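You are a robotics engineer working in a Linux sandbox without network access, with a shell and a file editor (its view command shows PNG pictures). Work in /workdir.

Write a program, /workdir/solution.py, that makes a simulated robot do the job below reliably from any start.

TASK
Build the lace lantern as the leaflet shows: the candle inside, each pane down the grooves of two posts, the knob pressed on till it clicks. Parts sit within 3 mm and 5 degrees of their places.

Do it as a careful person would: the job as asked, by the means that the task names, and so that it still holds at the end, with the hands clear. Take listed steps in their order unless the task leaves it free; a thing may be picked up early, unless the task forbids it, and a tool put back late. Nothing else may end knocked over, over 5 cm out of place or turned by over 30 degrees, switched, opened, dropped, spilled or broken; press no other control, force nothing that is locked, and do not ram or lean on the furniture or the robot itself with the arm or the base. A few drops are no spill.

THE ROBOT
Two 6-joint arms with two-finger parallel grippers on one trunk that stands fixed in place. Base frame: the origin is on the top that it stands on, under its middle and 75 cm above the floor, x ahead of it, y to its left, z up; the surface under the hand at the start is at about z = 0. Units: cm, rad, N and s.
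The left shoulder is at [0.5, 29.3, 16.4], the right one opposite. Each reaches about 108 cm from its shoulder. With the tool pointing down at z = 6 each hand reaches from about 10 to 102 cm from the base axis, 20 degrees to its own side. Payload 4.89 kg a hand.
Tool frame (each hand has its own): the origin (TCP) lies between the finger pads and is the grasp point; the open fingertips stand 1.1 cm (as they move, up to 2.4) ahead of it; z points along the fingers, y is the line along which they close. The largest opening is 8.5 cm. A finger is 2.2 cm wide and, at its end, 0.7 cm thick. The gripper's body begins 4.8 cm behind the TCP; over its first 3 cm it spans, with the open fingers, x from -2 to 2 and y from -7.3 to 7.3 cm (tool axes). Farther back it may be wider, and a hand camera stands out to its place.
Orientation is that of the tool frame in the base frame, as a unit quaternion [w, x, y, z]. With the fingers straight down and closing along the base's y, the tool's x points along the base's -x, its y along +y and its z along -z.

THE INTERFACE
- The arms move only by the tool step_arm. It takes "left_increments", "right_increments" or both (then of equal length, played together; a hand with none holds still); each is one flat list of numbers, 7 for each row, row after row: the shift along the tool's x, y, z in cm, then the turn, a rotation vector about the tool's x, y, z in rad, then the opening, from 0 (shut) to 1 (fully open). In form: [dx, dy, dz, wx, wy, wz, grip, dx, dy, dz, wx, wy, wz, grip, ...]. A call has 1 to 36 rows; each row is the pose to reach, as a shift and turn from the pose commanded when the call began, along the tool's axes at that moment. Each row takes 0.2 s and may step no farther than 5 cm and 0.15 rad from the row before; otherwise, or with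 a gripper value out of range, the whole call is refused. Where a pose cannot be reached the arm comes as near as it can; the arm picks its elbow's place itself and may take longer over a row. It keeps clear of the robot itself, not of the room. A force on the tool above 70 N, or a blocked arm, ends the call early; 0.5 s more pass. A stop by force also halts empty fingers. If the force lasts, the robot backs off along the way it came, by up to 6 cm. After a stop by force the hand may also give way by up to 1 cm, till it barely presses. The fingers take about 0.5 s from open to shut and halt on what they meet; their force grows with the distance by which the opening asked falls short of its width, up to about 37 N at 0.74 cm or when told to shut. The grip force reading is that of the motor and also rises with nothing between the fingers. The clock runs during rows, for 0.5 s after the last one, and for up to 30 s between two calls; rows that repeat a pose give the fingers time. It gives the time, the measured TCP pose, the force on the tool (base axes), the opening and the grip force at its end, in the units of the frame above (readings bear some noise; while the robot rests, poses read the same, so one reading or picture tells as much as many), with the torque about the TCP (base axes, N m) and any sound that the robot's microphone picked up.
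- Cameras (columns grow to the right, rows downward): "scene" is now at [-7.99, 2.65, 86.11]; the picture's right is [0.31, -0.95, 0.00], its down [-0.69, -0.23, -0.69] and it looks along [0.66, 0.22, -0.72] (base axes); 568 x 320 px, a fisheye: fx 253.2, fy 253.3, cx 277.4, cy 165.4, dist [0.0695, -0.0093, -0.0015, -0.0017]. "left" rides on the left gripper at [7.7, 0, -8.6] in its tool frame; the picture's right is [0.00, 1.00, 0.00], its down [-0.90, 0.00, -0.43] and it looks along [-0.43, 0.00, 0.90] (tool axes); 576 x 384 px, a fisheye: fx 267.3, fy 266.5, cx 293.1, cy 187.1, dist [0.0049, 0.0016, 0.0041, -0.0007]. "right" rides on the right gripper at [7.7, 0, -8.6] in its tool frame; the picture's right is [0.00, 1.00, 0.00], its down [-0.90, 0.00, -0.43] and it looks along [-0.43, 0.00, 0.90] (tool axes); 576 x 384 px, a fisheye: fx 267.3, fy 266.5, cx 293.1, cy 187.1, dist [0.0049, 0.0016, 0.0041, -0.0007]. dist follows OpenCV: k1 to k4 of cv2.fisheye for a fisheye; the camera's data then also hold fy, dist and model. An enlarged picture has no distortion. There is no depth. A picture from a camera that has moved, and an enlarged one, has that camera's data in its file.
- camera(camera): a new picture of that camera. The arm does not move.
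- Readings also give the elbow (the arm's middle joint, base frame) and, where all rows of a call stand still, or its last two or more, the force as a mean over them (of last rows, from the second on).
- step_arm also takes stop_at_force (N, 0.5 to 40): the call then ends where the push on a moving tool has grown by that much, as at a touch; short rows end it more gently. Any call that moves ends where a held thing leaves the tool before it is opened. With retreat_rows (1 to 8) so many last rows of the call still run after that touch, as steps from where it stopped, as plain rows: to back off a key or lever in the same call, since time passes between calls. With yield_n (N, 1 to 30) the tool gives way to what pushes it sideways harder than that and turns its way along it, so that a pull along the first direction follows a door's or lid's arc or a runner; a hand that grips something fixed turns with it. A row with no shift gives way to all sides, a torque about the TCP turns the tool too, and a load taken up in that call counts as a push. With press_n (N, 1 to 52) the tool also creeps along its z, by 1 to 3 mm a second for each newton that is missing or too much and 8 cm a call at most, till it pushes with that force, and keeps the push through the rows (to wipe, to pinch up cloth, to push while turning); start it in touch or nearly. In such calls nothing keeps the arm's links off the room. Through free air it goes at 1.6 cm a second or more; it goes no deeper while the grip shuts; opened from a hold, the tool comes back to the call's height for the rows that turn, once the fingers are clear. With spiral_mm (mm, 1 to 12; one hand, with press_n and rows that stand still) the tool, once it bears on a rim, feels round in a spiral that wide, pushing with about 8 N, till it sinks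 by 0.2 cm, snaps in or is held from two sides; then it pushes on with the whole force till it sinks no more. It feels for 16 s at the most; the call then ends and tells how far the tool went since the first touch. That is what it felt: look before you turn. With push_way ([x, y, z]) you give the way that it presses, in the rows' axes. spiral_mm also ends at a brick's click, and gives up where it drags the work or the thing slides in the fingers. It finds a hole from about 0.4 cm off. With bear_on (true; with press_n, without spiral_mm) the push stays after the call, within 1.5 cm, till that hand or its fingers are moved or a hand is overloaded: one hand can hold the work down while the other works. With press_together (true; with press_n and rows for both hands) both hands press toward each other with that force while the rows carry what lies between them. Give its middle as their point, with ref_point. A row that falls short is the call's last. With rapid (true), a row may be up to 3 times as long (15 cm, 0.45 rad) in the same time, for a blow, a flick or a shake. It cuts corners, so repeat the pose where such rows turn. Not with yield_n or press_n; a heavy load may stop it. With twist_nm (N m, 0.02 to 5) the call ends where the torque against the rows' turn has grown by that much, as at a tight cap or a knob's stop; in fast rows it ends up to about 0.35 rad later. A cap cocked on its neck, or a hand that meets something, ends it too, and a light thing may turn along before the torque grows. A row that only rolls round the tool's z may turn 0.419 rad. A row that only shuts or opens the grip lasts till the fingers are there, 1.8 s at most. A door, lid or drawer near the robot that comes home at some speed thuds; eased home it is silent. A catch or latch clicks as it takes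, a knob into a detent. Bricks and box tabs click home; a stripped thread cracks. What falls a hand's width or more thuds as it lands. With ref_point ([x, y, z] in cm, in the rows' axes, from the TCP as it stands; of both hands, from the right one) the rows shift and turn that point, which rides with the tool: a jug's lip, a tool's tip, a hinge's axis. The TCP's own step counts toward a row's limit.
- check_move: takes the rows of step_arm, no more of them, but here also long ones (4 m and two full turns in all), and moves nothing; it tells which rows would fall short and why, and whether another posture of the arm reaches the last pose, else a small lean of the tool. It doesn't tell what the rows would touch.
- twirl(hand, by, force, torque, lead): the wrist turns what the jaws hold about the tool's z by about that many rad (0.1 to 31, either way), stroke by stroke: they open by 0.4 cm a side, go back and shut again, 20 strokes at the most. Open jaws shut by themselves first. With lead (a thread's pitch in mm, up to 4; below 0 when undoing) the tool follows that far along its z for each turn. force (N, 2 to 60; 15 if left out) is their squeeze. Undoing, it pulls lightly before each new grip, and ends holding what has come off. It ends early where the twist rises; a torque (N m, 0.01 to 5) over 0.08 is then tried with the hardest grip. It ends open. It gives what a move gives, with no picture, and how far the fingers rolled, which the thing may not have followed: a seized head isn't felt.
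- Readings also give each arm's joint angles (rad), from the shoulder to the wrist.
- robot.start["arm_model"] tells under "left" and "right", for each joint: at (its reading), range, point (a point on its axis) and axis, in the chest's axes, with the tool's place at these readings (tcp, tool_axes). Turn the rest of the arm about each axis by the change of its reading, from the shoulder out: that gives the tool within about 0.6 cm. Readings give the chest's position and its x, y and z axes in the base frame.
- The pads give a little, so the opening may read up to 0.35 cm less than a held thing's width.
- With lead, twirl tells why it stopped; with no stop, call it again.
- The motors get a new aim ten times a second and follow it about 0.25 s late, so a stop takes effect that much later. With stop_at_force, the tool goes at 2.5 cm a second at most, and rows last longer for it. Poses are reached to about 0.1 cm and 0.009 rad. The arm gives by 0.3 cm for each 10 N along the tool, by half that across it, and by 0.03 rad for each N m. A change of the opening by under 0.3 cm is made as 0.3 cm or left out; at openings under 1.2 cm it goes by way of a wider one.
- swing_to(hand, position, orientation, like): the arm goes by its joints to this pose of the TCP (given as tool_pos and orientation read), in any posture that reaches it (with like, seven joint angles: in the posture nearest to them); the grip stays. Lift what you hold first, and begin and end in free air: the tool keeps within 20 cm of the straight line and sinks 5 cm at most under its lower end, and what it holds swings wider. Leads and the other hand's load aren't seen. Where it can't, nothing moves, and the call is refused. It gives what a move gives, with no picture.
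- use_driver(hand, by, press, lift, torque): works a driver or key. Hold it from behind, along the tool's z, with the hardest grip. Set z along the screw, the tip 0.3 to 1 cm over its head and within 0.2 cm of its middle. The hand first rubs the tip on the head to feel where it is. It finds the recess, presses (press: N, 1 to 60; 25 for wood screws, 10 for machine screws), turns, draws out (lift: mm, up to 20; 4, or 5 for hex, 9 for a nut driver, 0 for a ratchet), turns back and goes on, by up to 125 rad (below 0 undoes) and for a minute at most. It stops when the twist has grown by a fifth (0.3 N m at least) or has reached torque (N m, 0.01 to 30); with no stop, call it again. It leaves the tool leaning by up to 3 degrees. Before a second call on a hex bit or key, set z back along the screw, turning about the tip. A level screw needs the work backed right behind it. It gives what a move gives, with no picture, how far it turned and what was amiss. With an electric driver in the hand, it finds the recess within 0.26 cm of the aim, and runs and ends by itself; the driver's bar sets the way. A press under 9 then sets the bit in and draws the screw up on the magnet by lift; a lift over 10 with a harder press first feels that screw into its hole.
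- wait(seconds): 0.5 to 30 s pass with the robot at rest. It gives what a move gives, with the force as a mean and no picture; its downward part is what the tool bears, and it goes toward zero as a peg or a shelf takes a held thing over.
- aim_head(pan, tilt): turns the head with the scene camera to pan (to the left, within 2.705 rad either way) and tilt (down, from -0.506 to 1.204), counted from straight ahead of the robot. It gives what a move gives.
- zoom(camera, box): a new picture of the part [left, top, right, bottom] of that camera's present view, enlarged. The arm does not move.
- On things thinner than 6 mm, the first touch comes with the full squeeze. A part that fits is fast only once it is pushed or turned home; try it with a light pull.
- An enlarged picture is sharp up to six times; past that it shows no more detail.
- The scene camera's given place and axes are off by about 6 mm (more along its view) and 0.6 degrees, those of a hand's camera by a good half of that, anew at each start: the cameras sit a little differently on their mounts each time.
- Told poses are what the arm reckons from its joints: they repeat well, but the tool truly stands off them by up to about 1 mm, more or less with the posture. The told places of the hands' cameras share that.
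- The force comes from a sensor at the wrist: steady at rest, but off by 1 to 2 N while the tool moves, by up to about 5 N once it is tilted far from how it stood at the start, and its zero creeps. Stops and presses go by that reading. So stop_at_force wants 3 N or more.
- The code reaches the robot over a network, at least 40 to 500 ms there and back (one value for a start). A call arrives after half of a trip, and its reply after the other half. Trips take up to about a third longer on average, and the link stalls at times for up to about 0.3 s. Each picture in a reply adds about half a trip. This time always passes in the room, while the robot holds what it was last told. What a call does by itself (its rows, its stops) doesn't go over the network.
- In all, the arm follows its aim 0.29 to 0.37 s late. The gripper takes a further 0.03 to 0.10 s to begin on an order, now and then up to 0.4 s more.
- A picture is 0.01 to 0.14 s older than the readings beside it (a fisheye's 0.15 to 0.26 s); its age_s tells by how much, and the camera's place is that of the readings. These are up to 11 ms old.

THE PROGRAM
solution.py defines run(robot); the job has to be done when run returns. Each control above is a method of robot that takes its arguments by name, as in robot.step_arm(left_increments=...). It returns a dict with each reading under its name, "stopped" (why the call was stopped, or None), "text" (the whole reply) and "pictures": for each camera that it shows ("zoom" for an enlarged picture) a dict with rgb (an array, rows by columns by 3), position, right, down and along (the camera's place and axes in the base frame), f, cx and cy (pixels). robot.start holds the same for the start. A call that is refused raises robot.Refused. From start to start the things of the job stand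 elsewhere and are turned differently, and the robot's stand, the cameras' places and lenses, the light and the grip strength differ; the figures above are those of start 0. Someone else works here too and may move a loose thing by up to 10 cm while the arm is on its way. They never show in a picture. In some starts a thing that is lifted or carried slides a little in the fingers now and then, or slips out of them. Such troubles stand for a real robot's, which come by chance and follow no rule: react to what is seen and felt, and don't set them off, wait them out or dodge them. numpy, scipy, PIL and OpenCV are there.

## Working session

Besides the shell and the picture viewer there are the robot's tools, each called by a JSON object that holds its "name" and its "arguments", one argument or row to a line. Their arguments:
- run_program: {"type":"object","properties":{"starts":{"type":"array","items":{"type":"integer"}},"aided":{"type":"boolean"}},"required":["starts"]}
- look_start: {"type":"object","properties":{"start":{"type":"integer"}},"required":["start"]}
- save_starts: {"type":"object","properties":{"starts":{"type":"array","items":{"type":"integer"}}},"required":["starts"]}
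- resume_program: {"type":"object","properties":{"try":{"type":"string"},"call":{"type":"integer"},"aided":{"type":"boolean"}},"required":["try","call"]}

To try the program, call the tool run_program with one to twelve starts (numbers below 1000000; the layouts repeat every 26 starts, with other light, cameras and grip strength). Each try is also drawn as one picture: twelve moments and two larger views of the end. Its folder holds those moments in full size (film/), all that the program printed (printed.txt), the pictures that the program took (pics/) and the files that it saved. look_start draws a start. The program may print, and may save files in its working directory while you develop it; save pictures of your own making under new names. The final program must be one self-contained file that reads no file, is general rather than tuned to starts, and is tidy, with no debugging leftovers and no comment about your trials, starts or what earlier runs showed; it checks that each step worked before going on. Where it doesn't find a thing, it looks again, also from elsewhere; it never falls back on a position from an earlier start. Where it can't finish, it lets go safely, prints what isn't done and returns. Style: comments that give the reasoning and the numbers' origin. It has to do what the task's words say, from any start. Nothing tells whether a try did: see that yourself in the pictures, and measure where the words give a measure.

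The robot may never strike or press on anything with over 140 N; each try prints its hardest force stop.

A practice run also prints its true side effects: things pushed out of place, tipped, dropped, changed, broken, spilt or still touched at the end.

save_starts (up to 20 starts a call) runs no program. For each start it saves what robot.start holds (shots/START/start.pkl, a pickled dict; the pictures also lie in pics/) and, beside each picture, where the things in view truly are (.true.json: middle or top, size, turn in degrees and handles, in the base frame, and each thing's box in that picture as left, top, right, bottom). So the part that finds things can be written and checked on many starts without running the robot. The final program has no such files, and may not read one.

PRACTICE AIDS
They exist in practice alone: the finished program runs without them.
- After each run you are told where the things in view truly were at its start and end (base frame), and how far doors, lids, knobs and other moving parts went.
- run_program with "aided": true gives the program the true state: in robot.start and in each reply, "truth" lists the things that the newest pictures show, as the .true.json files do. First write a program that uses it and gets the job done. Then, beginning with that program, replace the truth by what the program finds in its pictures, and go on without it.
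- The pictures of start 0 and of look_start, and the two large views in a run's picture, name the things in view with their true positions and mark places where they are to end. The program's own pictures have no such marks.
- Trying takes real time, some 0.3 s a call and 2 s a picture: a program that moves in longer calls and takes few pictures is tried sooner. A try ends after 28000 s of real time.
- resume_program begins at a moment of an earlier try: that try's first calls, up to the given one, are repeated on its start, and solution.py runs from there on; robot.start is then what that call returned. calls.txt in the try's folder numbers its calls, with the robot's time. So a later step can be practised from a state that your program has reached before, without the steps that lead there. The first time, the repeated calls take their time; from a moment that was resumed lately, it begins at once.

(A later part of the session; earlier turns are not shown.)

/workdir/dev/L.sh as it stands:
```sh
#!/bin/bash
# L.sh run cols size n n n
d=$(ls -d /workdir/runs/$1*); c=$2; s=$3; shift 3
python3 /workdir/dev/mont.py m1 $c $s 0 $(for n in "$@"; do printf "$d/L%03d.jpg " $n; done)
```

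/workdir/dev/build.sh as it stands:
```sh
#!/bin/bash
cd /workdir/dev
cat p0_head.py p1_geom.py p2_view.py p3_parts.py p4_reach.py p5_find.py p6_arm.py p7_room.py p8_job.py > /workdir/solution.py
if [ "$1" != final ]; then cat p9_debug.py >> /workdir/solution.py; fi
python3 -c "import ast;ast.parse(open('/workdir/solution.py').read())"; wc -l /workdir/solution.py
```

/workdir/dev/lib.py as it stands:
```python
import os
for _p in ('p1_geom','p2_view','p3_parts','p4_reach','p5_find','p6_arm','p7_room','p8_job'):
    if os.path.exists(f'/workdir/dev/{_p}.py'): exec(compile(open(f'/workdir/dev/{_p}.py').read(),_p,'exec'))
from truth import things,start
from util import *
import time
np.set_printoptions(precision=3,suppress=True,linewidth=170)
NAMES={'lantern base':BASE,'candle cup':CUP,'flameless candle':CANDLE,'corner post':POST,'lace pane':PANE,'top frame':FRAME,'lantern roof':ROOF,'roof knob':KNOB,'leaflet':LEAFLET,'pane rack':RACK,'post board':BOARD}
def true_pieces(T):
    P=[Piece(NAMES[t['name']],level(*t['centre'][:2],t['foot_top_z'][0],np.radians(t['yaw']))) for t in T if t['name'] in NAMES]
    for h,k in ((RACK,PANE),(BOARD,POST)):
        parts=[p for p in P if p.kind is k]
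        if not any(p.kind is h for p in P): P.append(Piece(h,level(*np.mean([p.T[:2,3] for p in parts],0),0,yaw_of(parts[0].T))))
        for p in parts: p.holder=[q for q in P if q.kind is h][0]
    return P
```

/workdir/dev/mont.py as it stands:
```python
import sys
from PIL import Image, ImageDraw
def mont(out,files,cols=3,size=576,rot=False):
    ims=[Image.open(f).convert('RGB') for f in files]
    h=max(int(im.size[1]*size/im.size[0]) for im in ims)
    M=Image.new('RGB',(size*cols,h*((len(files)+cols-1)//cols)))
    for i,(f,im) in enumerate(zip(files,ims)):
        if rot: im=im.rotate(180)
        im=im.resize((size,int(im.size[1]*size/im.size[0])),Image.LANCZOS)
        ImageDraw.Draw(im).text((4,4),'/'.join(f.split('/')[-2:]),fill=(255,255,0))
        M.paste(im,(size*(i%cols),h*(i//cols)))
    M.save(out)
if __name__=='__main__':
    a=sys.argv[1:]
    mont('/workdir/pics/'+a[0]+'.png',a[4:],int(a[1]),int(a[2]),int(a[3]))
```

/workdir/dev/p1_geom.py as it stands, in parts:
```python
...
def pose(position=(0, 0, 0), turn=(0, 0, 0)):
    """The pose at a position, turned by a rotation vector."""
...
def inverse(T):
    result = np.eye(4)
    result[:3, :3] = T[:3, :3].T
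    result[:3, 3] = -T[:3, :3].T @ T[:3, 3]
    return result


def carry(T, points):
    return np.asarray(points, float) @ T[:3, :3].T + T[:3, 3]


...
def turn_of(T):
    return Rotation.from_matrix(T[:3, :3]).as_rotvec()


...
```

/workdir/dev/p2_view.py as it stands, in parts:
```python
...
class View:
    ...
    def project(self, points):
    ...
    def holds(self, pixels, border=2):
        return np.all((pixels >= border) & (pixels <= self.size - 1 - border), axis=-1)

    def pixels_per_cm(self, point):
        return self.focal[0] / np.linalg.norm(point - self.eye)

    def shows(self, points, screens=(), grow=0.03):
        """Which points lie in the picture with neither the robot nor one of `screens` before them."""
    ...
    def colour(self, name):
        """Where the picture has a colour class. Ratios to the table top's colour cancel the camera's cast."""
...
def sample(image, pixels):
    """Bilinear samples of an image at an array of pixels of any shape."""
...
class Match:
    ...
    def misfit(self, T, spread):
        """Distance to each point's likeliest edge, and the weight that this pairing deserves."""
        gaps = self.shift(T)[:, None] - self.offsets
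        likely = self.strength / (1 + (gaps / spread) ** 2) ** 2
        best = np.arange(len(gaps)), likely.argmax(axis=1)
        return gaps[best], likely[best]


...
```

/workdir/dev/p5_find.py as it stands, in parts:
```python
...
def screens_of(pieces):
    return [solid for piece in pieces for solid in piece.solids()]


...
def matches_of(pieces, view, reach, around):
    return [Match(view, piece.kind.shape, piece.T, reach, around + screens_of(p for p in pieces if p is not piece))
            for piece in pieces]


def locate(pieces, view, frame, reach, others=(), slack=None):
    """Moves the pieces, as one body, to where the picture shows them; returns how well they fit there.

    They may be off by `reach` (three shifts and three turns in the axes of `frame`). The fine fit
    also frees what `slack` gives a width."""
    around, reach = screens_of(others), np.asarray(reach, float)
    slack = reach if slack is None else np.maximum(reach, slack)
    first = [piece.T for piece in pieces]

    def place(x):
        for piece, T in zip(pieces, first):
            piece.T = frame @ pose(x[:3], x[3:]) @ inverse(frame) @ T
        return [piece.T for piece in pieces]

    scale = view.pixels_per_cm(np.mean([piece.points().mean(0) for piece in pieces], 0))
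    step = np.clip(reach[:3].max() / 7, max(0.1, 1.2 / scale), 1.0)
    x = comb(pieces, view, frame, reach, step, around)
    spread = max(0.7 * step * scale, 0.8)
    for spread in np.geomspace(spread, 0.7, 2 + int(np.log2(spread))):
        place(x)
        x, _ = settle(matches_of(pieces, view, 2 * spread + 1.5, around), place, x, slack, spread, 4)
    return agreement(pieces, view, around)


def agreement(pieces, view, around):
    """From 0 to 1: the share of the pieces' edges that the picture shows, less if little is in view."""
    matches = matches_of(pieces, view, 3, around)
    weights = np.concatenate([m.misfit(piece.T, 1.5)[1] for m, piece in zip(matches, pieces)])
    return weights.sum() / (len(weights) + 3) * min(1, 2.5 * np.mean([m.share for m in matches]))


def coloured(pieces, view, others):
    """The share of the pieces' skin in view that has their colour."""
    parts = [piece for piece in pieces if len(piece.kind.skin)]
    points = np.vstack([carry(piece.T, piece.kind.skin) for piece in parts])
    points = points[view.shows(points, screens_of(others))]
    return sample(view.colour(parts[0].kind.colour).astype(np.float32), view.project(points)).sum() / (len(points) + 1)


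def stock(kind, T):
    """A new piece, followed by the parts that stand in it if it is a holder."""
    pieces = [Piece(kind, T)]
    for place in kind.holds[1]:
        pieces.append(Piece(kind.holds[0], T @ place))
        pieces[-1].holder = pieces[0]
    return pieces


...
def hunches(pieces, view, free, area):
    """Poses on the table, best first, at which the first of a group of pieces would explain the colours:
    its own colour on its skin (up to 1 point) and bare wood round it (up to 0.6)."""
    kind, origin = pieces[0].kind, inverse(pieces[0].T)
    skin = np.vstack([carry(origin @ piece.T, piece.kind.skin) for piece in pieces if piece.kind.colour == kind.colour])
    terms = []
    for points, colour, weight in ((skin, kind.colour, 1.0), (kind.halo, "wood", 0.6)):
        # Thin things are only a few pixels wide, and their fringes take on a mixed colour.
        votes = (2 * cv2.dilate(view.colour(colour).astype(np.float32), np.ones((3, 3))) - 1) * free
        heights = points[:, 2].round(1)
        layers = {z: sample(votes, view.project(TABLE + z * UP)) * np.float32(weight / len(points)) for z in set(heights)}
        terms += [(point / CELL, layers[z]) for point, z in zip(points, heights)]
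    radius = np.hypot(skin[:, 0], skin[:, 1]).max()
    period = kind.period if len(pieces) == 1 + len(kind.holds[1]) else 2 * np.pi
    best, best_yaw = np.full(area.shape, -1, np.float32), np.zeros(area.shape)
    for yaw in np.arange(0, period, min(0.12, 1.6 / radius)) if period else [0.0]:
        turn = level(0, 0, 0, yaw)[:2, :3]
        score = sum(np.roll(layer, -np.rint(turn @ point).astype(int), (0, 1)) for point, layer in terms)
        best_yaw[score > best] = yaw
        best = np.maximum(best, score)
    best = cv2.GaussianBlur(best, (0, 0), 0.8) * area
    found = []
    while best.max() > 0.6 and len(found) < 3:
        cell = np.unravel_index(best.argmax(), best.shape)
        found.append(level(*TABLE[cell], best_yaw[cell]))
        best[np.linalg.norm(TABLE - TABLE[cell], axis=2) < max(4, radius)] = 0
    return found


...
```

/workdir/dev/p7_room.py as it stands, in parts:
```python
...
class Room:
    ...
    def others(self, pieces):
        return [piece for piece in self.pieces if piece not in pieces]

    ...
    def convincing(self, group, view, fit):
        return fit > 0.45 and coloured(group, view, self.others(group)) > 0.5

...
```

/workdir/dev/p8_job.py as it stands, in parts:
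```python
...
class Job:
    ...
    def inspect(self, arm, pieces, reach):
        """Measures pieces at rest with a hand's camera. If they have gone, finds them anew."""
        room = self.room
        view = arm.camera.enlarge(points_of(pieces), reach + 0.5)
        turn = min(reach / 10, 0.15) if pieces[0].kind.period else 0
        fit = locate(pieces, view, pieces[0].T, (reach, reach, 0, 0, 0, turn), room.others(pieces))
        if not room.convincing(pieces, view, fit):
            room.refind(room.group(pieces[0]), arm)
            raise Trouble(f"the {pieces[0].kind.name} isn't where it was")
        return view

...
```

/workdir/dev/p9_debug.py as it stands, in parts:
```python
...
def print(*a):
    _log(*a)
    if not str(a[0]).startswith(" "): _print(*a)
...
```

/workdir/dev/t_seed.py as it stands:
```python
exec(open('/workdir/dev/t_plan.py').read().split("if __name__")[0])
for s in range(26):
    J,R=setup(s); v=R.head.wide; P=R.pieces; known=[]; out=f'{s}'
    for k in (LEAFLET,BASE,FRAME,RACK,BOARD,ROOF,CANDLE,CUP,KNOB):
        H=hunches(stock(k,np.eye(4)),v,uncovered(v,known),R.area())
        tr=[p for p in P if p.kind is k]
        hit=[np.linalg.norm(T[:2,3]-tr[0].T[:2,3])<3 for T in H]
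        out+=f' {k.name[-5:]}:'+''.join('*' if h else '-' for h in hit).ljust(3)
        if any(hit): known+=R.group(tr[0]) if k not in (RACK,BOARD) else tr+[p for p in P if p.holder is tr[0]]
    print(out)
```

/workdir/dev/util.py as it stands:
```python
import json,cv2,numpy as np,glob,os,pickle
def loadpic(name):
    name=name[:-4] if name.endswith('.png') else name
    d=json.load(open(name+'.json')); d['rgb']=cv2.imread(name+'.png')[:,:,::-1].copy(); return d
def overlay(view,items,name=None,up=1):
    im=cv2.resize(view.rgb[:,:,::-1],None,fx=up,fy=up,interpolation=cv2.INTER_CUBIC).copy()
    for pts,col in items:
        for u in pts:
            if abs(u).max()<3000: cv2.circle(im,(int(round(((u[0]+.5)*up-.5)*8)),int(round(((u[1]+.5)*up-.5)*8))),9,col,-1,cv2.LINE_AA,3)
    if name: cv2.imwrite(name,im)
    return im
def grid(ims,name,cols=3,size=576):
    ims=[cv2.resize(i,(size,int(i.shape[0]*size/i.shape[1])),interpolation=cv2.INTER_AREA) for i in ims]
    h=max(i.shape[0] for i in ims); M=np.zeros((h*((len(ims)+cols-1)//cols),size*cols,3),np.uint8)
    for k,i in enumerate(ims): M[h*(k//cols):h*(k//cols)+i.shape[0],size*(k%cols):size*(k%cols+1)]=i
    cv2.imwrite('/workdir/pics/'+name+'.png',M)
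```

View /workdir/pics/m1.png

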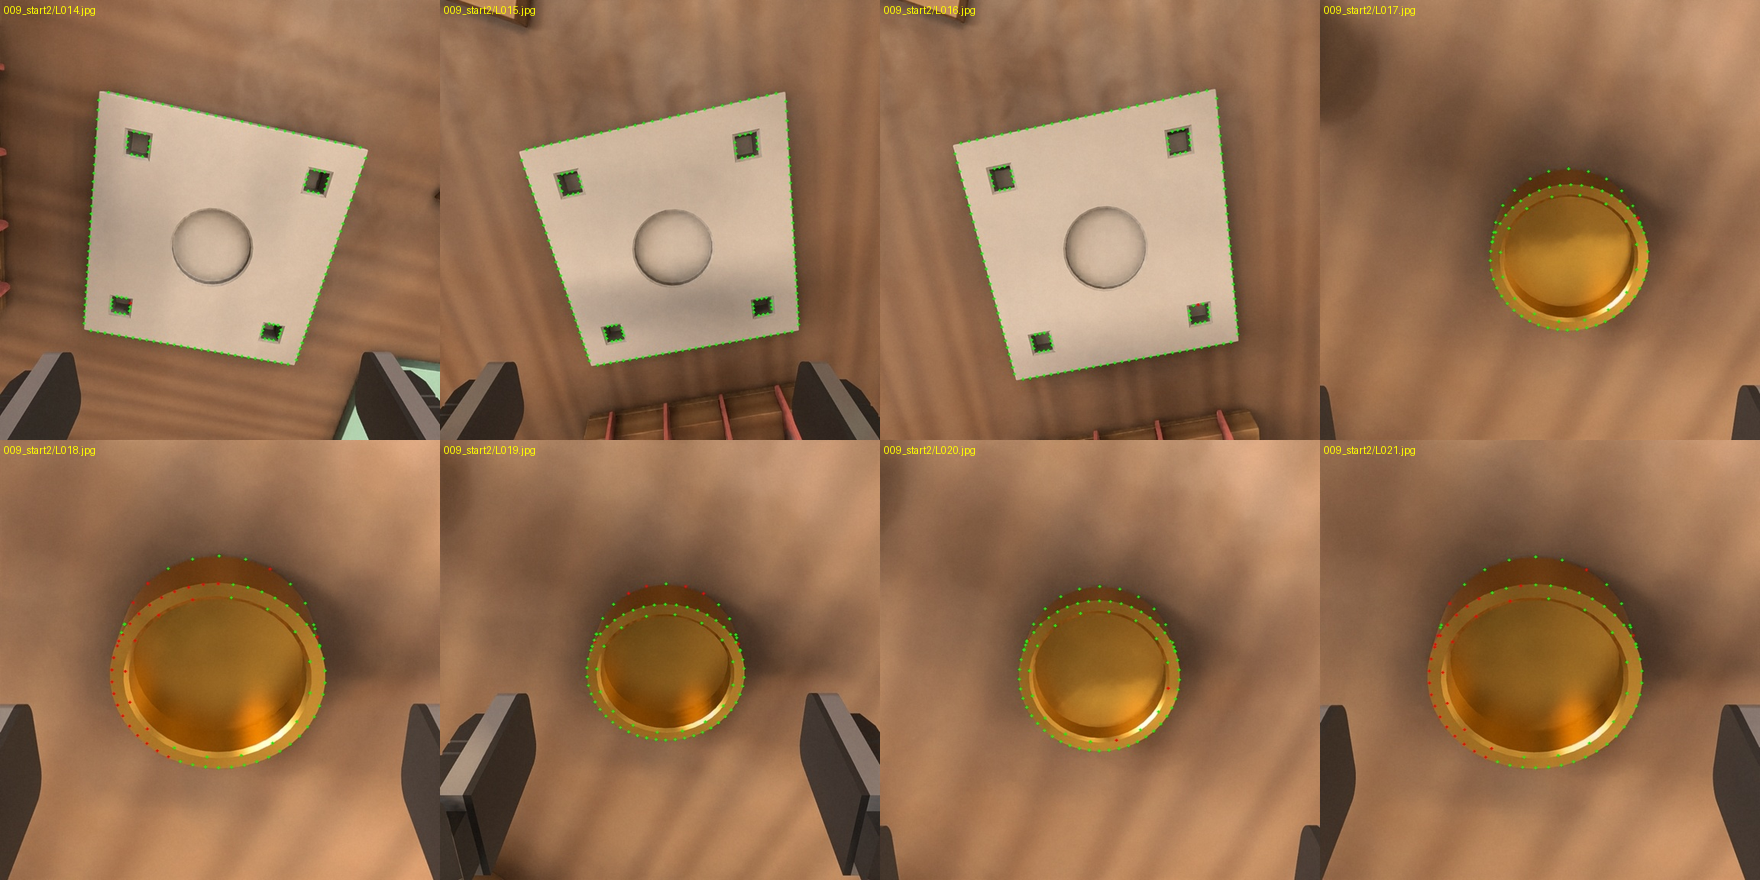

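```bash
cd /workdir/dev; python3 - <<'EOF'
s=open('p5_find.py').read()
s=s.replace('''        # Thin things are only a few pixels wide, and their fringes take on a mixed colour.
        votes = (2 * cv2.dilate(view.colour(colour).astype(np.float32), np.ones((3, 3))) - 1) * free
''','''        mask = view.colour(colour).astype(np.float32)
        # Posts and panes are only a few pixels wide, and their fringes take on a mixed colour.
        votes = (2 * (cv2.dilate(mask, np.ones((3, 3))) if kind.holds[0] and colour != "wood" else mask) - 1) * free
''')
s=s.replace('''    spread = max(0.7 * step * scale, 0.8)
    for spread in np.geomspace(spread, 0.7, 2 + int(np.log2(spread))):
''','''    coarse, fine = max(0.7 * step * scale, 1.0), np.hypot(0.7, 0.02 * scale)
    for spread in np.geomspace(coarse, fine, 2 + int(np.log2(coarse / fine + 0.5))):
''')
s=s.replace('''    matches = matches_of(pieces, view, 3, around)
    weights = np.concatenate([m.misfit(piece.T, 1.5)[1] for m, piece in zip(matches, pieces)])
''','''    spread = np.hypot(1.5, 0.05 * view.pixels_per_cm(pieces[0].points().mean(0)))
    matches = matches_of(pieces, view, 2 * spread, around)
    weights = np.concatenate([m.misfit(piece.T, spread)[1] for m, piece in zip(matches, pieces)])
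''')
a=s.index('def coloured('); b=s.index('def stock(')
s=s[:a]+'''def coloured(pieces, view, others):
    """The share of the pieces' skin in view that has their colour, less that share of the halo round them."""
    kind = pieces[0].kind
    mask, screens = view.colour(kind.colour).astype(np.float32), screens_of(others)
    skin = np.vstack([carry(piece.T, piece.kind.skin) for piece in pieces if piece.kind.colour == kind.colour])
    shares = []
    for points in (skin, carry(pieces[0].T, kind.halo)):
        points = points[view.shows(points, screens)]
        shares.append(sample(mask, view.project(points)).sum() / (len(points) + 1))
    return shares[0] - shares[1]


'''+s[b:]
open('p5_find.py','w').write(s)
s=open('p8_job.py').read()
s=s.replace('''(reach, reach, 0, 0, 0, turn), room.others(pieces))
        if not room.convincing(pieces, view, fit):
''','''(reach, reach, 0, 0, 0, turn), room.others(pieces),
                     (0, 0, 0.1, 0, 0, 0))
        if not room.convincing(pieces, view, fit):
''')
open('p8_job.py','w').write(s)
EOF
python3 t_seed.py; ./build.sh
```

```text
0 aflet:*-- base:*-  frame:*    rack:*-  board:*-  roof:*   andle:*-- cup:*   knob:*  
1 aflet:*-- base:*-- frame:*    rack:*-  board:*-  roof:*-- andle:*-- cup:*   knob:   
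2 aflet:*-- base:*-  frame:*    rack:--- board:*   roof:--  andle:*-- cup:*   knob:   
3 aflet:--- base:--- frame:*    rack:--- board:    roof:*-- andle:--- cup:    knob:*- 
4 aflet:*-- base:*-- frame:*    rack:*-  board:    roof:*-- andle:*-- cup:*   knob:*  
5 aflet:*-- base:*-- frame:*    rack:*-  board:*-- roof:*-- andle:--- cup:    knob:   
6 aflet:--- base:*-- frame:*    rack:*-- board:*-  roof:--- andle:*-- cup:    knob:   
7 aflet:*-- base:*-- frame:*    rack:*-- board:*-- roof:*-- andle:*-- cup:*   knob:*  
8 aflet:--* base:*-- frame:*    rack:*-  board:*-- roof:--- andle:--- cup:*   knob:-  
9 aflet:*-- base:*-- frame:*    rack:*-- board:*   roof:*-  andle:--- cup:*   knob:   
10 aflet:--- base:*-- frame:*    rack:*-- board:    roof:*-- andle:*-- cup:*   knob:*  
11 aflet:*-- base:*   frame:*    rack:*-- board:    roof:*-  andle:*-- cup:*   knob:*  
12 aflet:*-- base:-*- frame:*    rack:*-  board:*   roof:*-- andle:--- cup:*   knob:*  
13 aflet:*-- base:*-- frame:*    rack:*-- board:    roof:--- andle:*-- cup:*-- knob:*- 
14 aflet:*-- base:*-- frame:*    rack:*-- board:*-  roof:*-- andle:--- cup:*   knob:   
15 aflet:*-- base:*-- frame:*    rack:*-  board:*-  roof:*-- andle:*-- cup:*   knob:   
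16 aflet:*-- base:*-- frame:*    rack:*-  board:*-  roof:*-- andle:--- cup:*   knob:   
17 aflet:*-- base:*-- frame:*    rack:*-  board:*-  roof:--- andle:*-- cup:*   knob:   
18 aflet:--- base:--- frame:*    rack:*   board:*-  roof:*-- andle:--- cup:*   knob:   
19 aflet:*-- base:*-  frame:*    rack:*-  board:    roof:*   andle:-*- cup:    knob:-  
20 aflet:*-- base:*-- frame:*    rack:*-- board:    roof:*-- andle:--- cup:*   knob:*  
21 aflet:*-- base:--- frame:*    rack:*   board:    roof:*-- andle:--- cup:*   knob:*  
22 aflet:*-- base:*-  frame:*    rack:--  board:*-- roof:*   andle:*-- cup:    knob:*  
23 aflet:*-- base:*-  frame:*    rack:*-- board:*-  roof:*   andle:--- cup:*   knob:*- 
24 aflet:*-- base:-*- frame:*    rack:*-- board:-*  roof:*-- andle:--- cup:    knob:   
25 aflet:*-- base:--- frame:*    rack:    board:*-  roof:*-- andle:--- cup:-   knob:*--
1729 /workdir/solution.py
```

{"name": "run_program", "arguments": {
  "starts": [2]
}}

```text
start 2: the program ran to its end; ended at 333 s after 231 calls; force stops 0; side effects: none; picture: runs/010_start2/film.png
truly, at the start (base frame, cm): lantern base middle [30.5, -11.3, 1.1], turned -79.0 degrees; candle cup middle [24.2, 26.6, 0.9], turned 2.0 degrees; flameless candle middle [12.9, 27.2, 3.2], turned 18.0 degrees; corner post middle [16.6, 12.0, 8.0], turned -107.0 degrees; lace pane middle [26.5, -30.1, 6.6], turned -79.0 degrees; corner post middle [22.3, 10.3, 8.0], turned -17.0 degrees; lace pane middle [30.9, -29.3, 6.6], turned -79.0 degrees; corner post middle [14.8, 6.3, 8.0], turned -107.0 degrees; lace pane middle [35.3, -28.4, 6.6], turned -79.0 degrees; corner post middle [20.6, 4.5, 8.0], turned 163.0 degrees; lace pane middle [39.7, -27.6, 6.6], turned -79.0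 degrees; top frame middle [39.4, 11.0, 0.6], turned -77.0 degrees; lantern roof middle [32.4, -54.4, 3.5], turned -127.0 degrees; roof knob middle [7.9, -17.0, 1.6], turned -172.0 degrees; leaflet middle [62.2, -13.8, 13.3], turned -75.0 degrees; pane rack middle [33.1, -28.9, 1.5], turned -79.0 degrees
truly, at the end (base frame, cm): lantern base middle [30.5, -11.3, 1.1], turned -79.0 degrees; candle cup middle [30.5, -11.3, 2.5], turned -17.0 degrees; flameless candle middle [30.5, -11.3, 5.6], turned -22.0 degrees; corner post middle [16.6, 12.0, 8.0], turned -107.0 degrees; lace pane middle [26.5, -30.1, 6.6], turned -79.0 degrees; corner post middle [24.4, -7.2, 8.0], turned -79.0 degrees; lace pane middle [30.9, -29.3, 6.6], turned -79.0 degrees; corner post middle [34.6, -5.2, 8.0], turned -169.0 degrees; lace pane middle [35.3, -28.4, 6.6], turned -79.0 degrees; corner post middle [36.6, -15.4, 8.0], turned 102.0 degrees; lace pane middle [39.7, -27.6, 6.6], turned -79.0 degrees; top frame middle [39.4, 11.0, 0.6], turned -77.0 degrees; lantern roof middle [32.4, -54.4, 3.5], turned -127.0 degrees; roof knob middle [7.9, -17.0, 1.6], turned -172.0 degrees; post board middle [18.5, 8.2, 1.1], turned -107.0 degrees
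Traceback (most recent call last):
  File "solution.py", line 1727, in run
    try: _run(_Spy(robot))
         ~~~~^^^^^^^^^^^^^
  File "solution.py", line 1659, in run
    job.run()
    ~~~~~~~^^
  File "solution.py", line 1653, in run
    self.persist(self.place, step)
    ~~~~~~~~~~~~^^^^^^^^^^^^^^^^^^
  File "solution.py", line 1627, in persist
    return action(step)
  File "solution.py", line 1622, in place
    self.build_in(self.fetch(plan, lambda arm: self.plan(step, [arm])))
                  ~~~~~~~~~~^^^^^^^^^^^^^^^^^^^^^^^^^^^^^^^^^^^^^^^^^^
  File "solution.py", line 1697, in outer
    return inner(self, *a, **k)
  File "solution.py", line 1529, in fetch
    view = self.inspect(arm, group, 2.0)
  File "solution.py", line 1492, in inspect
    room.refind(room.group(pieces[0]), arm)
    ~~~~~~~~~~~^^^^^^^^^^^^^^^^^^^^^^^^^^^^
  File "solution.py", line 1228, in refind
    self.scan(arm.camera)
    ~~~~~~~~~^^^^^^^^^^^^
  File "solution.py", line 1697, in outer
    return inner(self, *a, **k)
  File "solution.py", line 1155, in scan
    for T in hunches(group, view, free, self.area()):
             ~~~~~~~^^^^^^^^^^^^^^^^^^^^^^^^^^^^^^^^
  File "solution.py", line 883, in hunches
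    radius = np.hypot(skin[:, 0], skin[:, 1]).max()
ValueError: zero-size array to reduction operation maximum which has no identity

END real 171 cpu 15 pics 43
```

```bash
cd /workdir/runs/010_start2; grep -v "face " log.txt | sed -n '18,200p' | cut -c1-210; grep face log.txt | awk '{printf "%s:%s ", $4,$5; if (NR%4==0) print ""}'
```

```text
  32.8 c26   loc#15 p17 basex1 fit 0.88 col 0.80 d [ 0.17  0.13 -0.06] [ 0. -4.  0.] -> [30.53 -11.21 -0.06 yaw 11.2 tilt 0.2]
  35.8 c29   loc#16 p18 basex1 fit 0.88 col 0.80 d [ 0.04  0.03 -0.06] [ 1. -3. -1.] -> [30.56 -11.17 -0.06 yaw 11.2 tilt 0.2]
  35.8 c29 mount [0.05 0.06 0.  ] [-2.95 -2.26 -1.81] [30.51 -11.33 0.00 yaw 11.3 tilt 0.0]
  35.8 c29 fetch cup right [23.07 26.56 2.90 yaw 120.0 tilt 0.0]
  43.2 c34   loc#17 p19 cupx1 fit 0.68 col 0.88 d [ 1.08 -0.05  0.06] [0. 0. 0.] -> [24.15 26.51 0.06 yaw 0.0 tilt 0.0]
  46.0 c37   loc#18 p20 cupx1 fit 0.67 col 0.88 d [-0.02  0.01  0.03] [0. 0. 0.] -> [24.13 26.52 0.09 yaw 0.0 tilt 0.0]
  51.3 c41   trim 4 calls, left [ 0.02  0.07 -0.06] [-1.   -1.73 -0.03]
  57.7 c46   trim 4 calls, left [0.04 0.05 0.01] [ 4.73  4.2  -0.03]
  61.5 c48 build_in cup right slot 0 width 4.77 [30.51 -11.33 4.55 yaw 101.3 tilt 0.0]
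  65.6 c51   loc#19 p21 cupx1 fit 0.66 col 0.94 d [ 0.06 -0.04  0.14] [ 2. -7.  0.] -> [30.43 -11.31 5.42 yaw -18.8 tilt 0.4]
  65.6 c51   loc#20 p21 basex1 fit 0.86 col 0.80 d [-0.03  0.03  0.  ] [ 0. -0.  1.] -> [30.48 -11.31 0.00 yaw 11.3 tilt 0.0]
  71.5 c55   trim 4 calls, left [-0.02 -0.05 -0.03] [-0.86 -1.11 -0.5 ]
  71.5 c56   loc#21 p22 cupx1 fit 0.69 col 0.94 d [-0.01 -0.   -0.04] [ 1.  4. -0.] -> [30.52 -11.28 3.17 yaw -18.7 tilt 0.3]
  71.5 c56   loc#22 p22 basex1 fit 0.83 col 0.82 d [-0.02 -0.03  0.  ] [-0. -0. -1.] -> [30.46 -11.34 0.00 yaw 11.3 tilt 0.0]
  76.9 c60   trim 4 calls, left [-0.01  0.06  0.06] [-3.01  3.43  0.48]
  79.7 c61   STOP stopped in row 9 (right hand): the force on the tool changed by as much as was asked; the commanded pose now lies on the row's line, as far along as the tool got
  79.7 c61    touched True proud -0.01 off [0.01 0.02] force [0.  0.3 0.8] 'clock: 79.7\nleft_tool_pos: [3.63, 10.98, 44.71]\nleft_orientation: [0.0, 0.107, 0.994, 0.001]\nleft_contact_force: [0.6, 0.0, -0.6]\n
  82.7 c63 fetch candle right [11.86 27.23 4.44 yaw 180.0 tilt 0.0]
  93.4 c68   loc#23 p23 candlex1 fit 0.74 col 0.93 d [ 1.06 -0.05 -0.01] [0. 0. 0.] -> [12.92 27.17 -0.01 yaw 0.0 tilt 0.0]
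  98.3 c73   loc#24 p24 candlex1 fit 0.69 col 0.93 d [-0.03 -0.    0.04] [0. 0. 0.] -> [12.89 27.17 0.03 yaw 0.0 tilt 0.0]
 103.7 c77   trim 4 calls, left [ 0.01 -0.01  0.  ] [ 4.  2. -0.]
 111.4 c82   trim 4 calls, left [0.05 0.03 0.09] [ 4.  2. -0.]
 114.6 c84 build_in candle right slot 0 width 3.76 [30.46 -11.34 6.39 yaw 131.3 tilt 0.0]
 121.3 c87   loc#25 p25 candlex1 fit 0.57 col 0.20 d [-0.22 -0.06  0.29] [ 1. 58. -0.] -> [30.39 -11.39 6.25 yaw -48.8 tilt 3.8]
 121.3 c87   loc#26 p25 basex2 fit 0.80 col 0.78 d [ 0.02 -0.01 -0.  ] [-0. -0.  0.] -> [30.48 -11.35 -0.00 yaw 11.3 tilt 0.0]
 127.2 c91   trim 4 calls, left [ 0.04  0.04 -0.07] [-6.29 -2.82  7.68]
 127.2 c92   loc#27 p26 candlex1 fit 0.62 col 0.27 d [-0.01 -0.   -0.02] [ 2.  3. -0.] -> [30.44 -11.42 4.21 yaw -48.3 tilt 0.6]
 127.2 c92   loc#28 p26 basex2 fit 0.80 col 0.78 d [ 0.  0. -0.] [-0. -0. -0.] -> [30.48 -11.35 -0.00 yaw 11.3 tilt 0.0]
 132.5 c96   trim 4 calls, left [-0.02 -0.01  0.01] [-2.04 -2.46 -0.94]
 135.7 c97   STOP stopped in row 12 (right hand): the force on the tool changed by as much as was asked; the commanded pose now lies on the row's line, as far along as the tool got
 135.7 c97    touched True proud 0.43 off [-0.01  0.01] force [0.2 0.5 1.2] 'clock: 135.7\nleft_tool_pos: [-8.21, 14.36, 44.69]\nleft_orientation: [-0.001, 0.3, 0.954, 0.001]\nleft_contact_force: [0.7, 0.8, 0.6
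 142.3 c102   trim 4 calls, left [ 0.06 -0.05 -0.06] [-0.22 -3.29 -0.99]
 142.3 c103   loc#29 p27 candlex1 fit 0.60 col 0.20 d [ 0.   -0.04  0.02] [ 2. -3.  2.] -> [30.52 -11.39 4.17 yaw -48.9 tilt 0.1]
 142.3 c103   loc#30 p27 basex2 fit 0.79 col 0.78 d [-0.01 -0.01  0.  ] [0. 0. 0.] -> [30.47 -11.36 0.00 yaw 11.3 tilt 0.0]
 147.7 c107   trim 4 calls, left [-0.03  0.06  0.07] [ 2.35  9.13 -3.12]
 150.8 c108   STOP stopped in row 11 (right hand): the force on the tool changed by as much as was asked; the commanded pose now lies on the row's line, as far along as the tool got
 150.8 c108    touched True proud 0.42 off [0.   0.01] force [0.3 0.  1.2] 'clock: 150.8\nleft_tool_pos: [-8.21, 14.36, 44.69]\nleft_orientation: [-0.001, 0.3, 0.954, 0.001]\nleft_contact_force: [0.8, 0.8, 0.7]
 157.3 c113   trim 4 calls, left [-0.02  0.   -0.06] [-3.76  5.31 -2.95]
 157.3 c114   loc#31 p28 candlex1 fit 0.59 col 0.20 d [-0.01  0.01 -0.03] [-0.  2. -1.] -> [30.47 -11.37 4.22 yaw -48.8 tilt 0.3]
 157.3 c114   loc#32 p28 basex2 fit 0.76 col 0.78 d [ 0.01  0.   -0.  ] [-0. -0. -0.] -> [30.48 -11.36 -0.00 yaw 11.3 tilt 0.0]
 162.8 c118   trim 4 calls, left [0.01 0.03 0.02] [-3.7   3.32 -1.6 ]
 166.1 c119   STOP stopped in row 12 (right hand): the force on the tool changed by as much as was asked; the commanded pose now lies on the row's line, as far along as the tool got
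 166.1 c119    touched True proud 0.47 off [0.05 0.07] force [-0.3  0.1  1.5] 'clock: 166.1\nleft_tool_pos: [-8.21, 14.36, 44.69]\nleft_orientation: [-0.001, 0.3, 0.954, 0.001]\nleft_contact_force: [0.9, 0.9, 0
 172.6 c124   trim 4 calls, left [ 0.04 -0.02  0.02] [ 1.12 -5.44 -1.76]
 172.6 c125   loc#33 p29 candlex1 fit 0.59 col 0.27 d [ 0.27  0.04 -0.11] [ -6. -68.  -1.] -> [30.53 -11.29 4.39 yaw -48.8 tilt 3.6]
 172.6 c125   loc#34 p29 basex2 fit 0.78 col 0.78 d [ 0.03  0.01 -0.  ] [-0.  0.  0.] -> [30.50 -11.34 -0.00 yaw 11.3 tilt 0.0]
 178.0 c129   trim 4 calls, left [-0.04 -0.   -0.04] [-2.18  2.97 -7.08]
 181.0 c130   STOP stopped in row 11 (right hand): the force on the tool changed by as much as was asked; the commanded pose now lies on the row's line, as far along as the tool got
 181.0 c130    touched True proud 0.49 off [0.01 0.01] force [0.1 0.6 0.7] 'clock: 181.0\nleft_tool_pos: [-8.21, 14.36, 44.69]\nleft_orientation: [-0.001, 0.3, 0.954, 0.001]\nleft_contact_force: [0.8, 0.8, 0.5]
 186.3 c133 fetch post right [13.94 6.40 13.09 yaw 162.9 tilt 0.0]
 189.9 c136   loc#35 p30 post boardx5 fit 0.51 col 0.83 d [ 0.11 -0.89  0.09] [0. 0. 3.] -> [18.57 8.23 0.09 yaw 73.1 tilt 0.0]
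 193.7 c139   loc#36 p31 postx1 fit 0.73 col 0.80 d [ 0.   -0.04  0.03] [ 0.  0. -2.] -> [14.78 6.24 0.82 yaw -107.2 tilt 0.0]
 199.2 c143   trim 4 calls, left [-0.01  0.01 -0.  ] [ 1.08 -6.23 -3.22]
 207.0 c148   trim 4 calls, left [ 0.05  0.09 -0.04] [-0.9  -5.93 -0.94]
 210.6 c150 build_in post right slot 2 width 1.79 [34.59 -5.23 13.09 yaw 101.3 tilt 0.0]
 216.3 c153   loc#37 p32 postx1 fit 0.69 col 0.80 d [-0.02 -0.    0.03] [ 1. -3. -3.] -> [34.62 -5.26 5.71 yaw -168.6 tilt 0.3]
 216.3 c153   loc#38 p32 basex3 fit 0.65 col 0.77 d [ 0.04 -0.04 -0.  ] [-0. -0. -0.] -> [30.55 -11.37 -0.00 yaw 11.3 tilt 0.0]
 222.3 c157   trim 4 calls, left [ 0.07  0.05 -0.01] [ 0.87 -1.27  1.4 ]
 222.3 c158   loc#39 p33 postx1 fit 0.64 col 0.80 d [-0.02 -0.03  0.03] [-3.  1. -4.] -> [34.61 -5.32 3.16 yaw -168.4 tilt 0.3]
 222.3 c158   loc#40 p33 basex3 fit 0.68 col 0.90 d [-0.01  0.01  0.  ] [ 0.  0. -0.] -> [30.54 -11.36 -0.00 yaw 11.2 tilt 0.0]
 227.7 c162   trim 4 calls, left [ 0.04 -0.03  0.06] [-4.82  2.32  0.34]
 231.5 c163   STOP stopped in row 14 (right hand): the force on the tool changed by as much as was asked; the commanded pose now lies on the row's line, as far along as the tool got
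 231.5 c163    touched True proud 0.03 off [-0.01  0.01] force [-0.2  0.2  1. ] 'clock: 231.5\nleft_tool_pos: [-8.21, 14.36, 44.69]\nleft_orientation: [-0.001, 0.3, 0.954, 0.001]\nleft_contact_force: [1.2, 0.8,
 235.1 c165 fetch post right [20.57 4.49 13.18 yaw 163.0 tilt 0.0]
 239.0 c168   loc#41 p34 post boardx4 fit 0.69 col 0.92 d [-0.04  0.01 -0.01] [0. 0. 2.] -> [18.55 8.20 0.08 yaw 73.2 tilt 0.0]
 242.5 c171   loc#42 p35 postx1 fit 0.70 col 0.80 d [0.04 0.02 0.05] [0. 0. 2.] -> [20.51 4.45 0.83 yaw 163.0 tilt 0.0]
 248.1 c175   trim 4 calls, left [-0.01 -0.03 -0.01] [-4.55 -3.37 -2.98]
 256.0 c180   trim 4 calls, left [ 0.04  0.02 -0.09] [ 4.55  3.37 -2.98]
 259.6 c182 build_in post right slot 1 width 1.79 [36.65 -15.45 13.09 yaw 101.2 tilt 0.0]
 265.4 c185   loc#43 p36 postx1 fit 0.72 col 0.80 d [ 0.05 -0.04 -0.04] [-4. 13.  2.] -> [36.54 -15.29 5.69 yaw 101.0 tilt 1.1]
 265.4 c185   loc#44 p36 basex4 fit 0.72 col 0.87 d [-0.05  0.02  0.  ] [0. 0. 1.] -> [30.48 -11.35 0.00 yaw 11.3 tilt 0.0]
 271.3 c189   trim 4 calls, left [-0.01 -0.    0.01] [ 0.49 -1.95 -5.33]
 271.3 c190   loc#45 p37 postx1 fit 0.70 col 0.80 d [-0.02 -0.01  0.01] [1. 1. 2.] -> [36.58 -15.40 3.20 yaw 100.9 tilt 0.2]
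 271.3 c190   loc#46 p37 basex4 fit 0.70 col 0.86 d [-0.  0.  0.] [ 0.  0. -1.] -> [30.48 -11.35 0.00 yaw 11.3 tilt 0.0]
 276.8 c194   trim 4 calls, left [ 0.1   0.03 -0.03] [-1.22  5.29  1.63]
 280.4 c195   STOP stopped in row 14 (right hand): the force on the tool changed by as much as was asked; the commanded pose now lies on the row's line, as far along as the tool got
 280.4 c195    touched True proud 0.08 off [0.14 0.01] force [0.2 0.7 1.2] 'clock: 280.4\nleft_tool_pos: [-8.21, 14.36, 44.69]\nleft_orientation: [-0.001, 0.3, 0.954, 0.001]\nleft_contact_force: [1.5, 0.6, 0.8]
 284.0 c197 fetch post right [22.29 10.21 13.17 yaw 163.3 tilt 0.0]
 287.6 c200   loc#47 p38 post boardx3 fit 0.59 col 0.67 d [-0.05 -0.04  0.  ] [ 0.  0. -1.] -> [18.57 8.14 0.09 yaw 73.2 tilt 0.0]
 290.8 c203   loc#48 p39 postx1 fit 0.70 col 0.80 d [-0.04  0.02  0.04] [0. 0. 1.] -> [22.28 10.17 0.82 yaw -17.0 tilt 0.0]
 296.4 c207   trim 4 calls, left [ 0.01  0.01 -0.06] [-4.25 -1.39 -4.83]
 304.3 c212   trim 4 calls, left [0.04 0.07 0.05] [-1.09  6.23  5.06]
 307.9 c214 build_in post right slot 3 width 1.79 [24.36 -7.27 13.09 yaw 101.3 tilt 0.0]
 311.4 c217   loc#49 p40 postx1 fit 0.65 col 0.80 d [ 0.06 -0.03 -0.  ] [ -4.  16. -10.] -> [24.27 -7.01 5.65 yaw -78.4 tilt 0.9]
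 311.4 c217   loc#50 p40 basex5 fit 0.60 col 0.79 d [ 0.07  0.02 -0.  ] [-0.  0. -4.] -> [30.54 -11.32 -0.00 yaw 11.1 tilt 0.0]
 315.0 c219   trim 2 calls, left [ 0.   -0.02 -0.01] [ 1.24 -0.51  0.85]
 315.0 c220   loc#51 p41 postx1 fit 0.65 col 0.80 d [-0.04 -0.01  0.01] [2. 2. 1.] -> [24.45 -7.23 3.18 yaw -78.9 tilt 0.1]
 315.0 c220   loc#52 p41 basex5 fit 0.60 col 0.85 d [-0.02  0.    0.  ] [-0. -0.  3.] -> [30.53 -11.32 -0.00 yaw 11.3 tilt 0.0]
 320.4 c224   trim 4 calls, left [-0.    0.03 -0.03] [-0.48 -2.53 -2.88]
 324.1 c225   STOP stopped in row 14 (right hand): the force on the tool changed by as much as was asked; the commanded pose now lies on the row's line, as far along as the tool got
 324.1 c225    touched True proud 0.09 off [-0.14  0.01] force [-0.4  1.7  1. ] 'clock: 324.1\nleft_tool_pos: [-8.21, 14.36, 44.69]\nleft_orientation: [-0.001, 0.3, 0.954, 0.001]\nleft_contact_force: [1.6, 0.7,
 327.7 c227 fetch post right [16.57 11.87 13.18 yaw 163.1 tilt 0.0]
 331.3 c230   loc#53 p42 post boardx2 fit 0.36 col 0.80 d [-0.17  0.18  0.07] [  0.   0. -52.] -> [18.35 8.02 0.15 yaw 70.2 tilt 0.0]
 331.3 c230 scan right missing ['post board']
 331.3 c231 Traceback (most recent call last):
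  File "solution.py", line 1727, in run
    try: _run(_Spy(robot))
         ~~~~^^^^^^^^^^^^^
  File "solution.py", line 1659, in run
    job.run()
    ~~~~~~~^^
  File "solution.py", line 1653, in run
    self.persist(self.place, step)
    ~~~~~~~~~~~~^^^^^^^^^^^^^^^^^^
  File "solution.py", line 1627, in persist
    return action(step)
  File "solution.py", line 1622, in place
    self.build_in(self.fetch(plan, lambda arm: self.plan(step, [arm])))
                  ~~~~~~~~~~^^^^^^^^^^^^^^^^^^^^^^^^^^^^^^^^^^^^^^^^^^
  File "solution.py", line 1697, in outer
    return inner(self, *a, **k)
  File "solution.py", line 1529, in fetch
    view = self.inspect(arm, group, 2.0)
  File "solution.py", line 1492, in inspect
    room.refind(room.group(pieces[0]), arm)
    ~~~~~~~~~~~^^^^^^^^^^^^^^^^^^^^^^^^^^^^
  File "solution.py", line 1228, in refind
    self.scan(arm.camera)
    ~~~~~~~~~^^^^^^^^^^^^
  File "solution.py", line 1697, in outer
    return inner(self, *a, **k)
  File "solution.py", line 1155, in scan
    for T in hunches(group, view, free, self.area()):
             ~~~~~~~^^^^^^^^^^^^^^^^^^^^^^^^^^^^^^^^
  File "solution.py", line 883, in hunches
    radius = np.hypot(skin[:, 0], skin[:, 1]).max()
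    return umr_maximum(a, axis, None, out, keepdims, initial, where)
ValueError: zero-size array to reduction operation maximum which has no identity

 331.3 c231 END real 171 cpu 15 pics 43
73:0.53 163:0.59 -107:0.78 -17:0.73 
73:0.49 163:0.57 -107:0.80 -17:0.71 
73:0.70 163:0.78 -107:0.68 -17:0.58 
73:0.51 163:0.41 -107:0.54 -17:0.71 
-107:0.76 -17:0.69 73:0.52 163:0.62 
163:0.74 -107:0.69 -17:0.59 73:0.66 
-17:0.78 73:0.57 163:0.43 -107:0.57 
-107:0.80 -17:0.63 73:0.45 163:0.63 
-17:0.75 73:0.53 163:0.45 -107:0.64 
```

```bash
cd /workdir/dev; ./L.sh 010 4 440 19 25 27 33 37 43 49 53; cat p1_geom.py > ../solution.py; cat >> ../solution.py <<'EOF'
import pickle
def run(robot):
    def T(r):
        w,x,y,z=r['left_orientation']; return pose(r['left_tool_pos'],Rotation.from_quat([x,y,z,w]).as_rotvec())
    aim=T(robot.start); log=[]
    def go(tag,shift,turn=(0,0,0),n=1,hold=0,**k):
        nonlocal aim
        rows=[]
        for i in list(range(1,n+1))+[n]*hold: rows+=[float(v*i/n) for v in (*shift,*turn)]+[1.0]
        r=robot.step_arm(left_increments=rows,**k); aim=aim@pose(shift,turn)
        log.append((tag,aim,T(r),r['left_joint angles'],r['clock']))
    go('far',(25,0,0),n=8)
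    for i in range(4): go('zero',(0,0,0))
    for i in range(3):
        r=robot.wait(seconds=1.0); log.append(('wait',aim,T(r),r['left_joint angles'],r['clock']))
    for i in range(5): go('x.01',(0.01,0,0))
    for i in range(5): go('x.05',(0.05,0,0))
    for i in range(4): go('y.2',(0,0.2,0))
    for i in range(4): go('rx2',(0,0,0),(0.002,0,0))
    for i in range(3): go('z1hold',(0,0,1),n=2,hold=4)
    for i in range(4): go('z1.5f',(0,0,1.5),n=7,stop_at_force=6)
    for i in range(3): go('zup',(0,0,-3),n=3)
    pickle.dump(log,open('log.pkl','wb'))
EOF
```

```text
(no output)
```

{"name": "run_program", "arguments": {
  "starts": [0]
}}

```text
start 0: the program ran to its end; ended at 57 s after 36 calls; force stops 0; side effects: none; picture: runs/011_start0/film.png
truly, at the start (base frame, cm): lantern base middle [30.0, -4.9, 1.1], turned -59.0 degrees; candle cup middle [21.5, 34.7, 0.9], turned -117.0 degrees; flameless candle middle [12.3, 28.4, 3.2], turned 175.0 degrees; corner post middle [11.4, 8.7, 8.0], turned -55.0 degrees; lace pane middle [27.3, -31.8, 6.6], turned -54.0 degrees; corner post middle [16.3, 12.2, 8.0], turned 35.0 degrees; lace pane middle [30.9, -29.2, 6.6], turned -54.0 degrees; corner post middle [14.8, 3.8, 8.0], turned -55.0 degrees; lace pane middle [34.6, -26.5, 6.6], turned -54.0 degrees; corner post middle [19.7, 7.2, 8.0], turned -145.0 degrees; lace pane middle [38.2, -23.9, 6.6], turned -54.0 degrees; top frame middle [38.2, 16.6, 0.6], turned -79.0 degrees; lantern roof middle [49.1, -40.3, 3.5], turned -32.0 degrees; roof knob middle [20.9, -14.7, 1.6], turned -156.0 degrees; leaflet middle [58.4, 5.2, 13.3], turned -80.0 degrees; pane rack middle [32.8, -27.8, 1.5], turned -54.0 degrees
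truly, at the end (base frame, cm): lantern base middle [30.0, -4.9, 1.1], turned -59.0 degrees; candle cup middle [21.5, 34.7, 0.9], turned -117.0 degrees; flameless candle middle [12.3, 28.4, 3.2], turned 175.0 degrees; corner post middle [11.4, 8.7, 8.0], turned -55.0 degrees; lace pane middle [27.3, -31.8, 6.6], turned -54.0 degrees; corner post middle [16.3, 12.2, 8.0], turned 35.0 degrees; lace pane middle [30.9, -29.2, 6.6], turned -54.0 degrees; corner post middle [14.8, 3.8, 8.0], turned -55.0 degrees; lace pane middle [34.6, -26.5, 6.6], turned -54.0 degrees; corner post middle [19.7, 7.2, 8.0], turned -145.0 degrees; lace pane middle [38.2, -23.9, 6.6], turned -54.0 degrees; top frame middle [38.2, 16.6, 0.6], turned -79.0 degrees; lantern roof middle [49.1, -40.3, 3.5], turned -32.0 degrees; roof knob middle [20.9, -14.7, 1.6], turned -156.0 degrees; pane rack middle [32.8, -27.8, 1.5], turned -54.0 degrees; post board middle [15.5, 8.0, 1.1], turned -55.0 degrees
```

```bash
cd /workdir/dev; python3 - <<'EOF'
exec(open('lib.py').read())
np.set_printoptions(precision=2)
for tag,a,m,q,c in pickle.load(open(glob.glob('/workdir/runs/011*/log.pkl')[0],'rb')):
    d=inverse(a)@m; print(tag.ljust(7),d[:3,3],(1000*turn_of(d)).round().astype(int),np.round(1000*np.delete(q,2)).astype(int))
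EOF
```

```text
far     [0.01 0.02 0.  ] [ 0 -2  0] [ 658 -178 1759 1585 1573  660]
zero    [ 0.    0.02 -0.01] [0 0 0] [ 658 -176 1758 1581 1571  658]
zero    [ 0.    0.02 -0.01] [0 0 0] [ 658 -176 1758 1581 1571  658]
zero    [ 0.    0.02 -0.01] [0 0 0] [ 658 -176 1758 1581 1571  658]
zero    [ 0.    0.02 -0.01] [0 0 0] [ 658 -176 1758 1581 1571  658]
wait    [ 0.    0.02 -0.01] [0 0 0] [ 658 -176 1758 1581 1571  658]
wait    [ 0.    0.02 -0.01] [0 0 0] [ 658 -176 1758 1581 1571  658]
wait    [ 0.    0.02 -0.01] [0 0 0] [ 658 -176 1758 1581 1571  658]
x.01    [-0.01  0.02 -0.01] [0 0 0] [ 658 -176 1758 1581 1571  658]
x.01    [-0.02  0.02 -0.01] [0 0 0] [ 658 -176 1758 1581 1571  658]
x.01    [-0.03  0.02 -0.01] [0 0 0] [ 658 -176 1758 1581 1571  658]
x.01    [-0.04  0.02 -0.01] [0 0 0] [ 658 -176 1758 1581 1571  658]
x.01    [ 0.02 -0.05  0.01] [0 0 0] [ 660 -178 1759 1581 1571  660]
x.05    [-0.04 -0.05  0.02] [0 0 0] [ 658 -176 1759 1581 1571  660]
x.05    [ 0.01 -0.07  0.  ] [0 0 0] [ 661 -178 1759 1581 1571  663]
x.05    [-0.04 -0.07  0.  ] [0 0 0] [ 661 -178 1759 1581 1571  663]
x.05    [0.03 0.   0.  ] [0 0 0] [ 661 -180 1761 1581 1571  663]
x.05    [-0.04  0.    0.01] [0 0 0] [ 661 -180 1761 1581 1571  663]
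y.2     [-0.   -0.01  0.02] [2 0 0] [ 658 -185 1766 1581 1569  660]
y.2     [-0.02  0.01  0.03] [2 0 0] [ 653 -190 1768 1580 1569  654]
y.2     [ 0.06 -0.01  0.04] [2 0 0] [ 651 -194 1773 1580 1569  653]
y.2     [ 0.03 -0.02  0.05] [2 0 0] [ 648 -197 1777 1578 1569  649]
rx2     [ 0.03 -0.02  0.05] [-2  0  0] [ 648 -197 1775 1578 1571  649]
rx2     [ 0.03 -0.02  0.04] [-4  0  0] [ 648 -197 1775 1578 1571  649]
rx2     [ 0.03 -0.01  0.05] [ 2 -2  0] [ 644 -202 1782 1587 1566  646]
rx2     [ 0.03 -0.01  0.05] [ 0 -2  0] [ 644 -202 1782 1587 1566  646]
z1hold  [ 0.05 -0.01  0.03] [ 0 -2  0] [ 644 -202 1806 1611 1566  646]
z1hold  [0.03 0.02 0.03] [ 0 -2  0] [ 644 -201 1831 1637 1566  646]
z1hold  [0.02 0.   0.03] [ 0 -2  0] [ 644 -199 1855 1663 1566  646]
z1.5f   [0.03 0.01 0.03] [ 0 -2  0] [ 644 -195 1890 1702 1566  646]
z1.5f   [0.01 0.02 0.04] [ 0 -2  0] [ 644 -190 1925 1744 1566  646]
z1.5f   [-0.   -0.05 -0.05] [ 0 -2  0] [ 646 -182 1955 1782 1566  648]
z1.5f   [ 0.02 -0.04  0.01] [ 0 -2  0] [ 646 -173 1988 1822 1566  648]
zup     [ 0.04  0.04 -0.  ] [ 0 -4  0] [ 644 -190 1925 1744 1566  646]
zup     [ 0.06  0.02 -0.03] [ 0 -4  0] [ 644 -201 1855 1663 1566  646]
zup     [ 0.08 -0.01  0.01] [ 0 -4  0] [ 644 -204 1782 1587 1566  646]
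```

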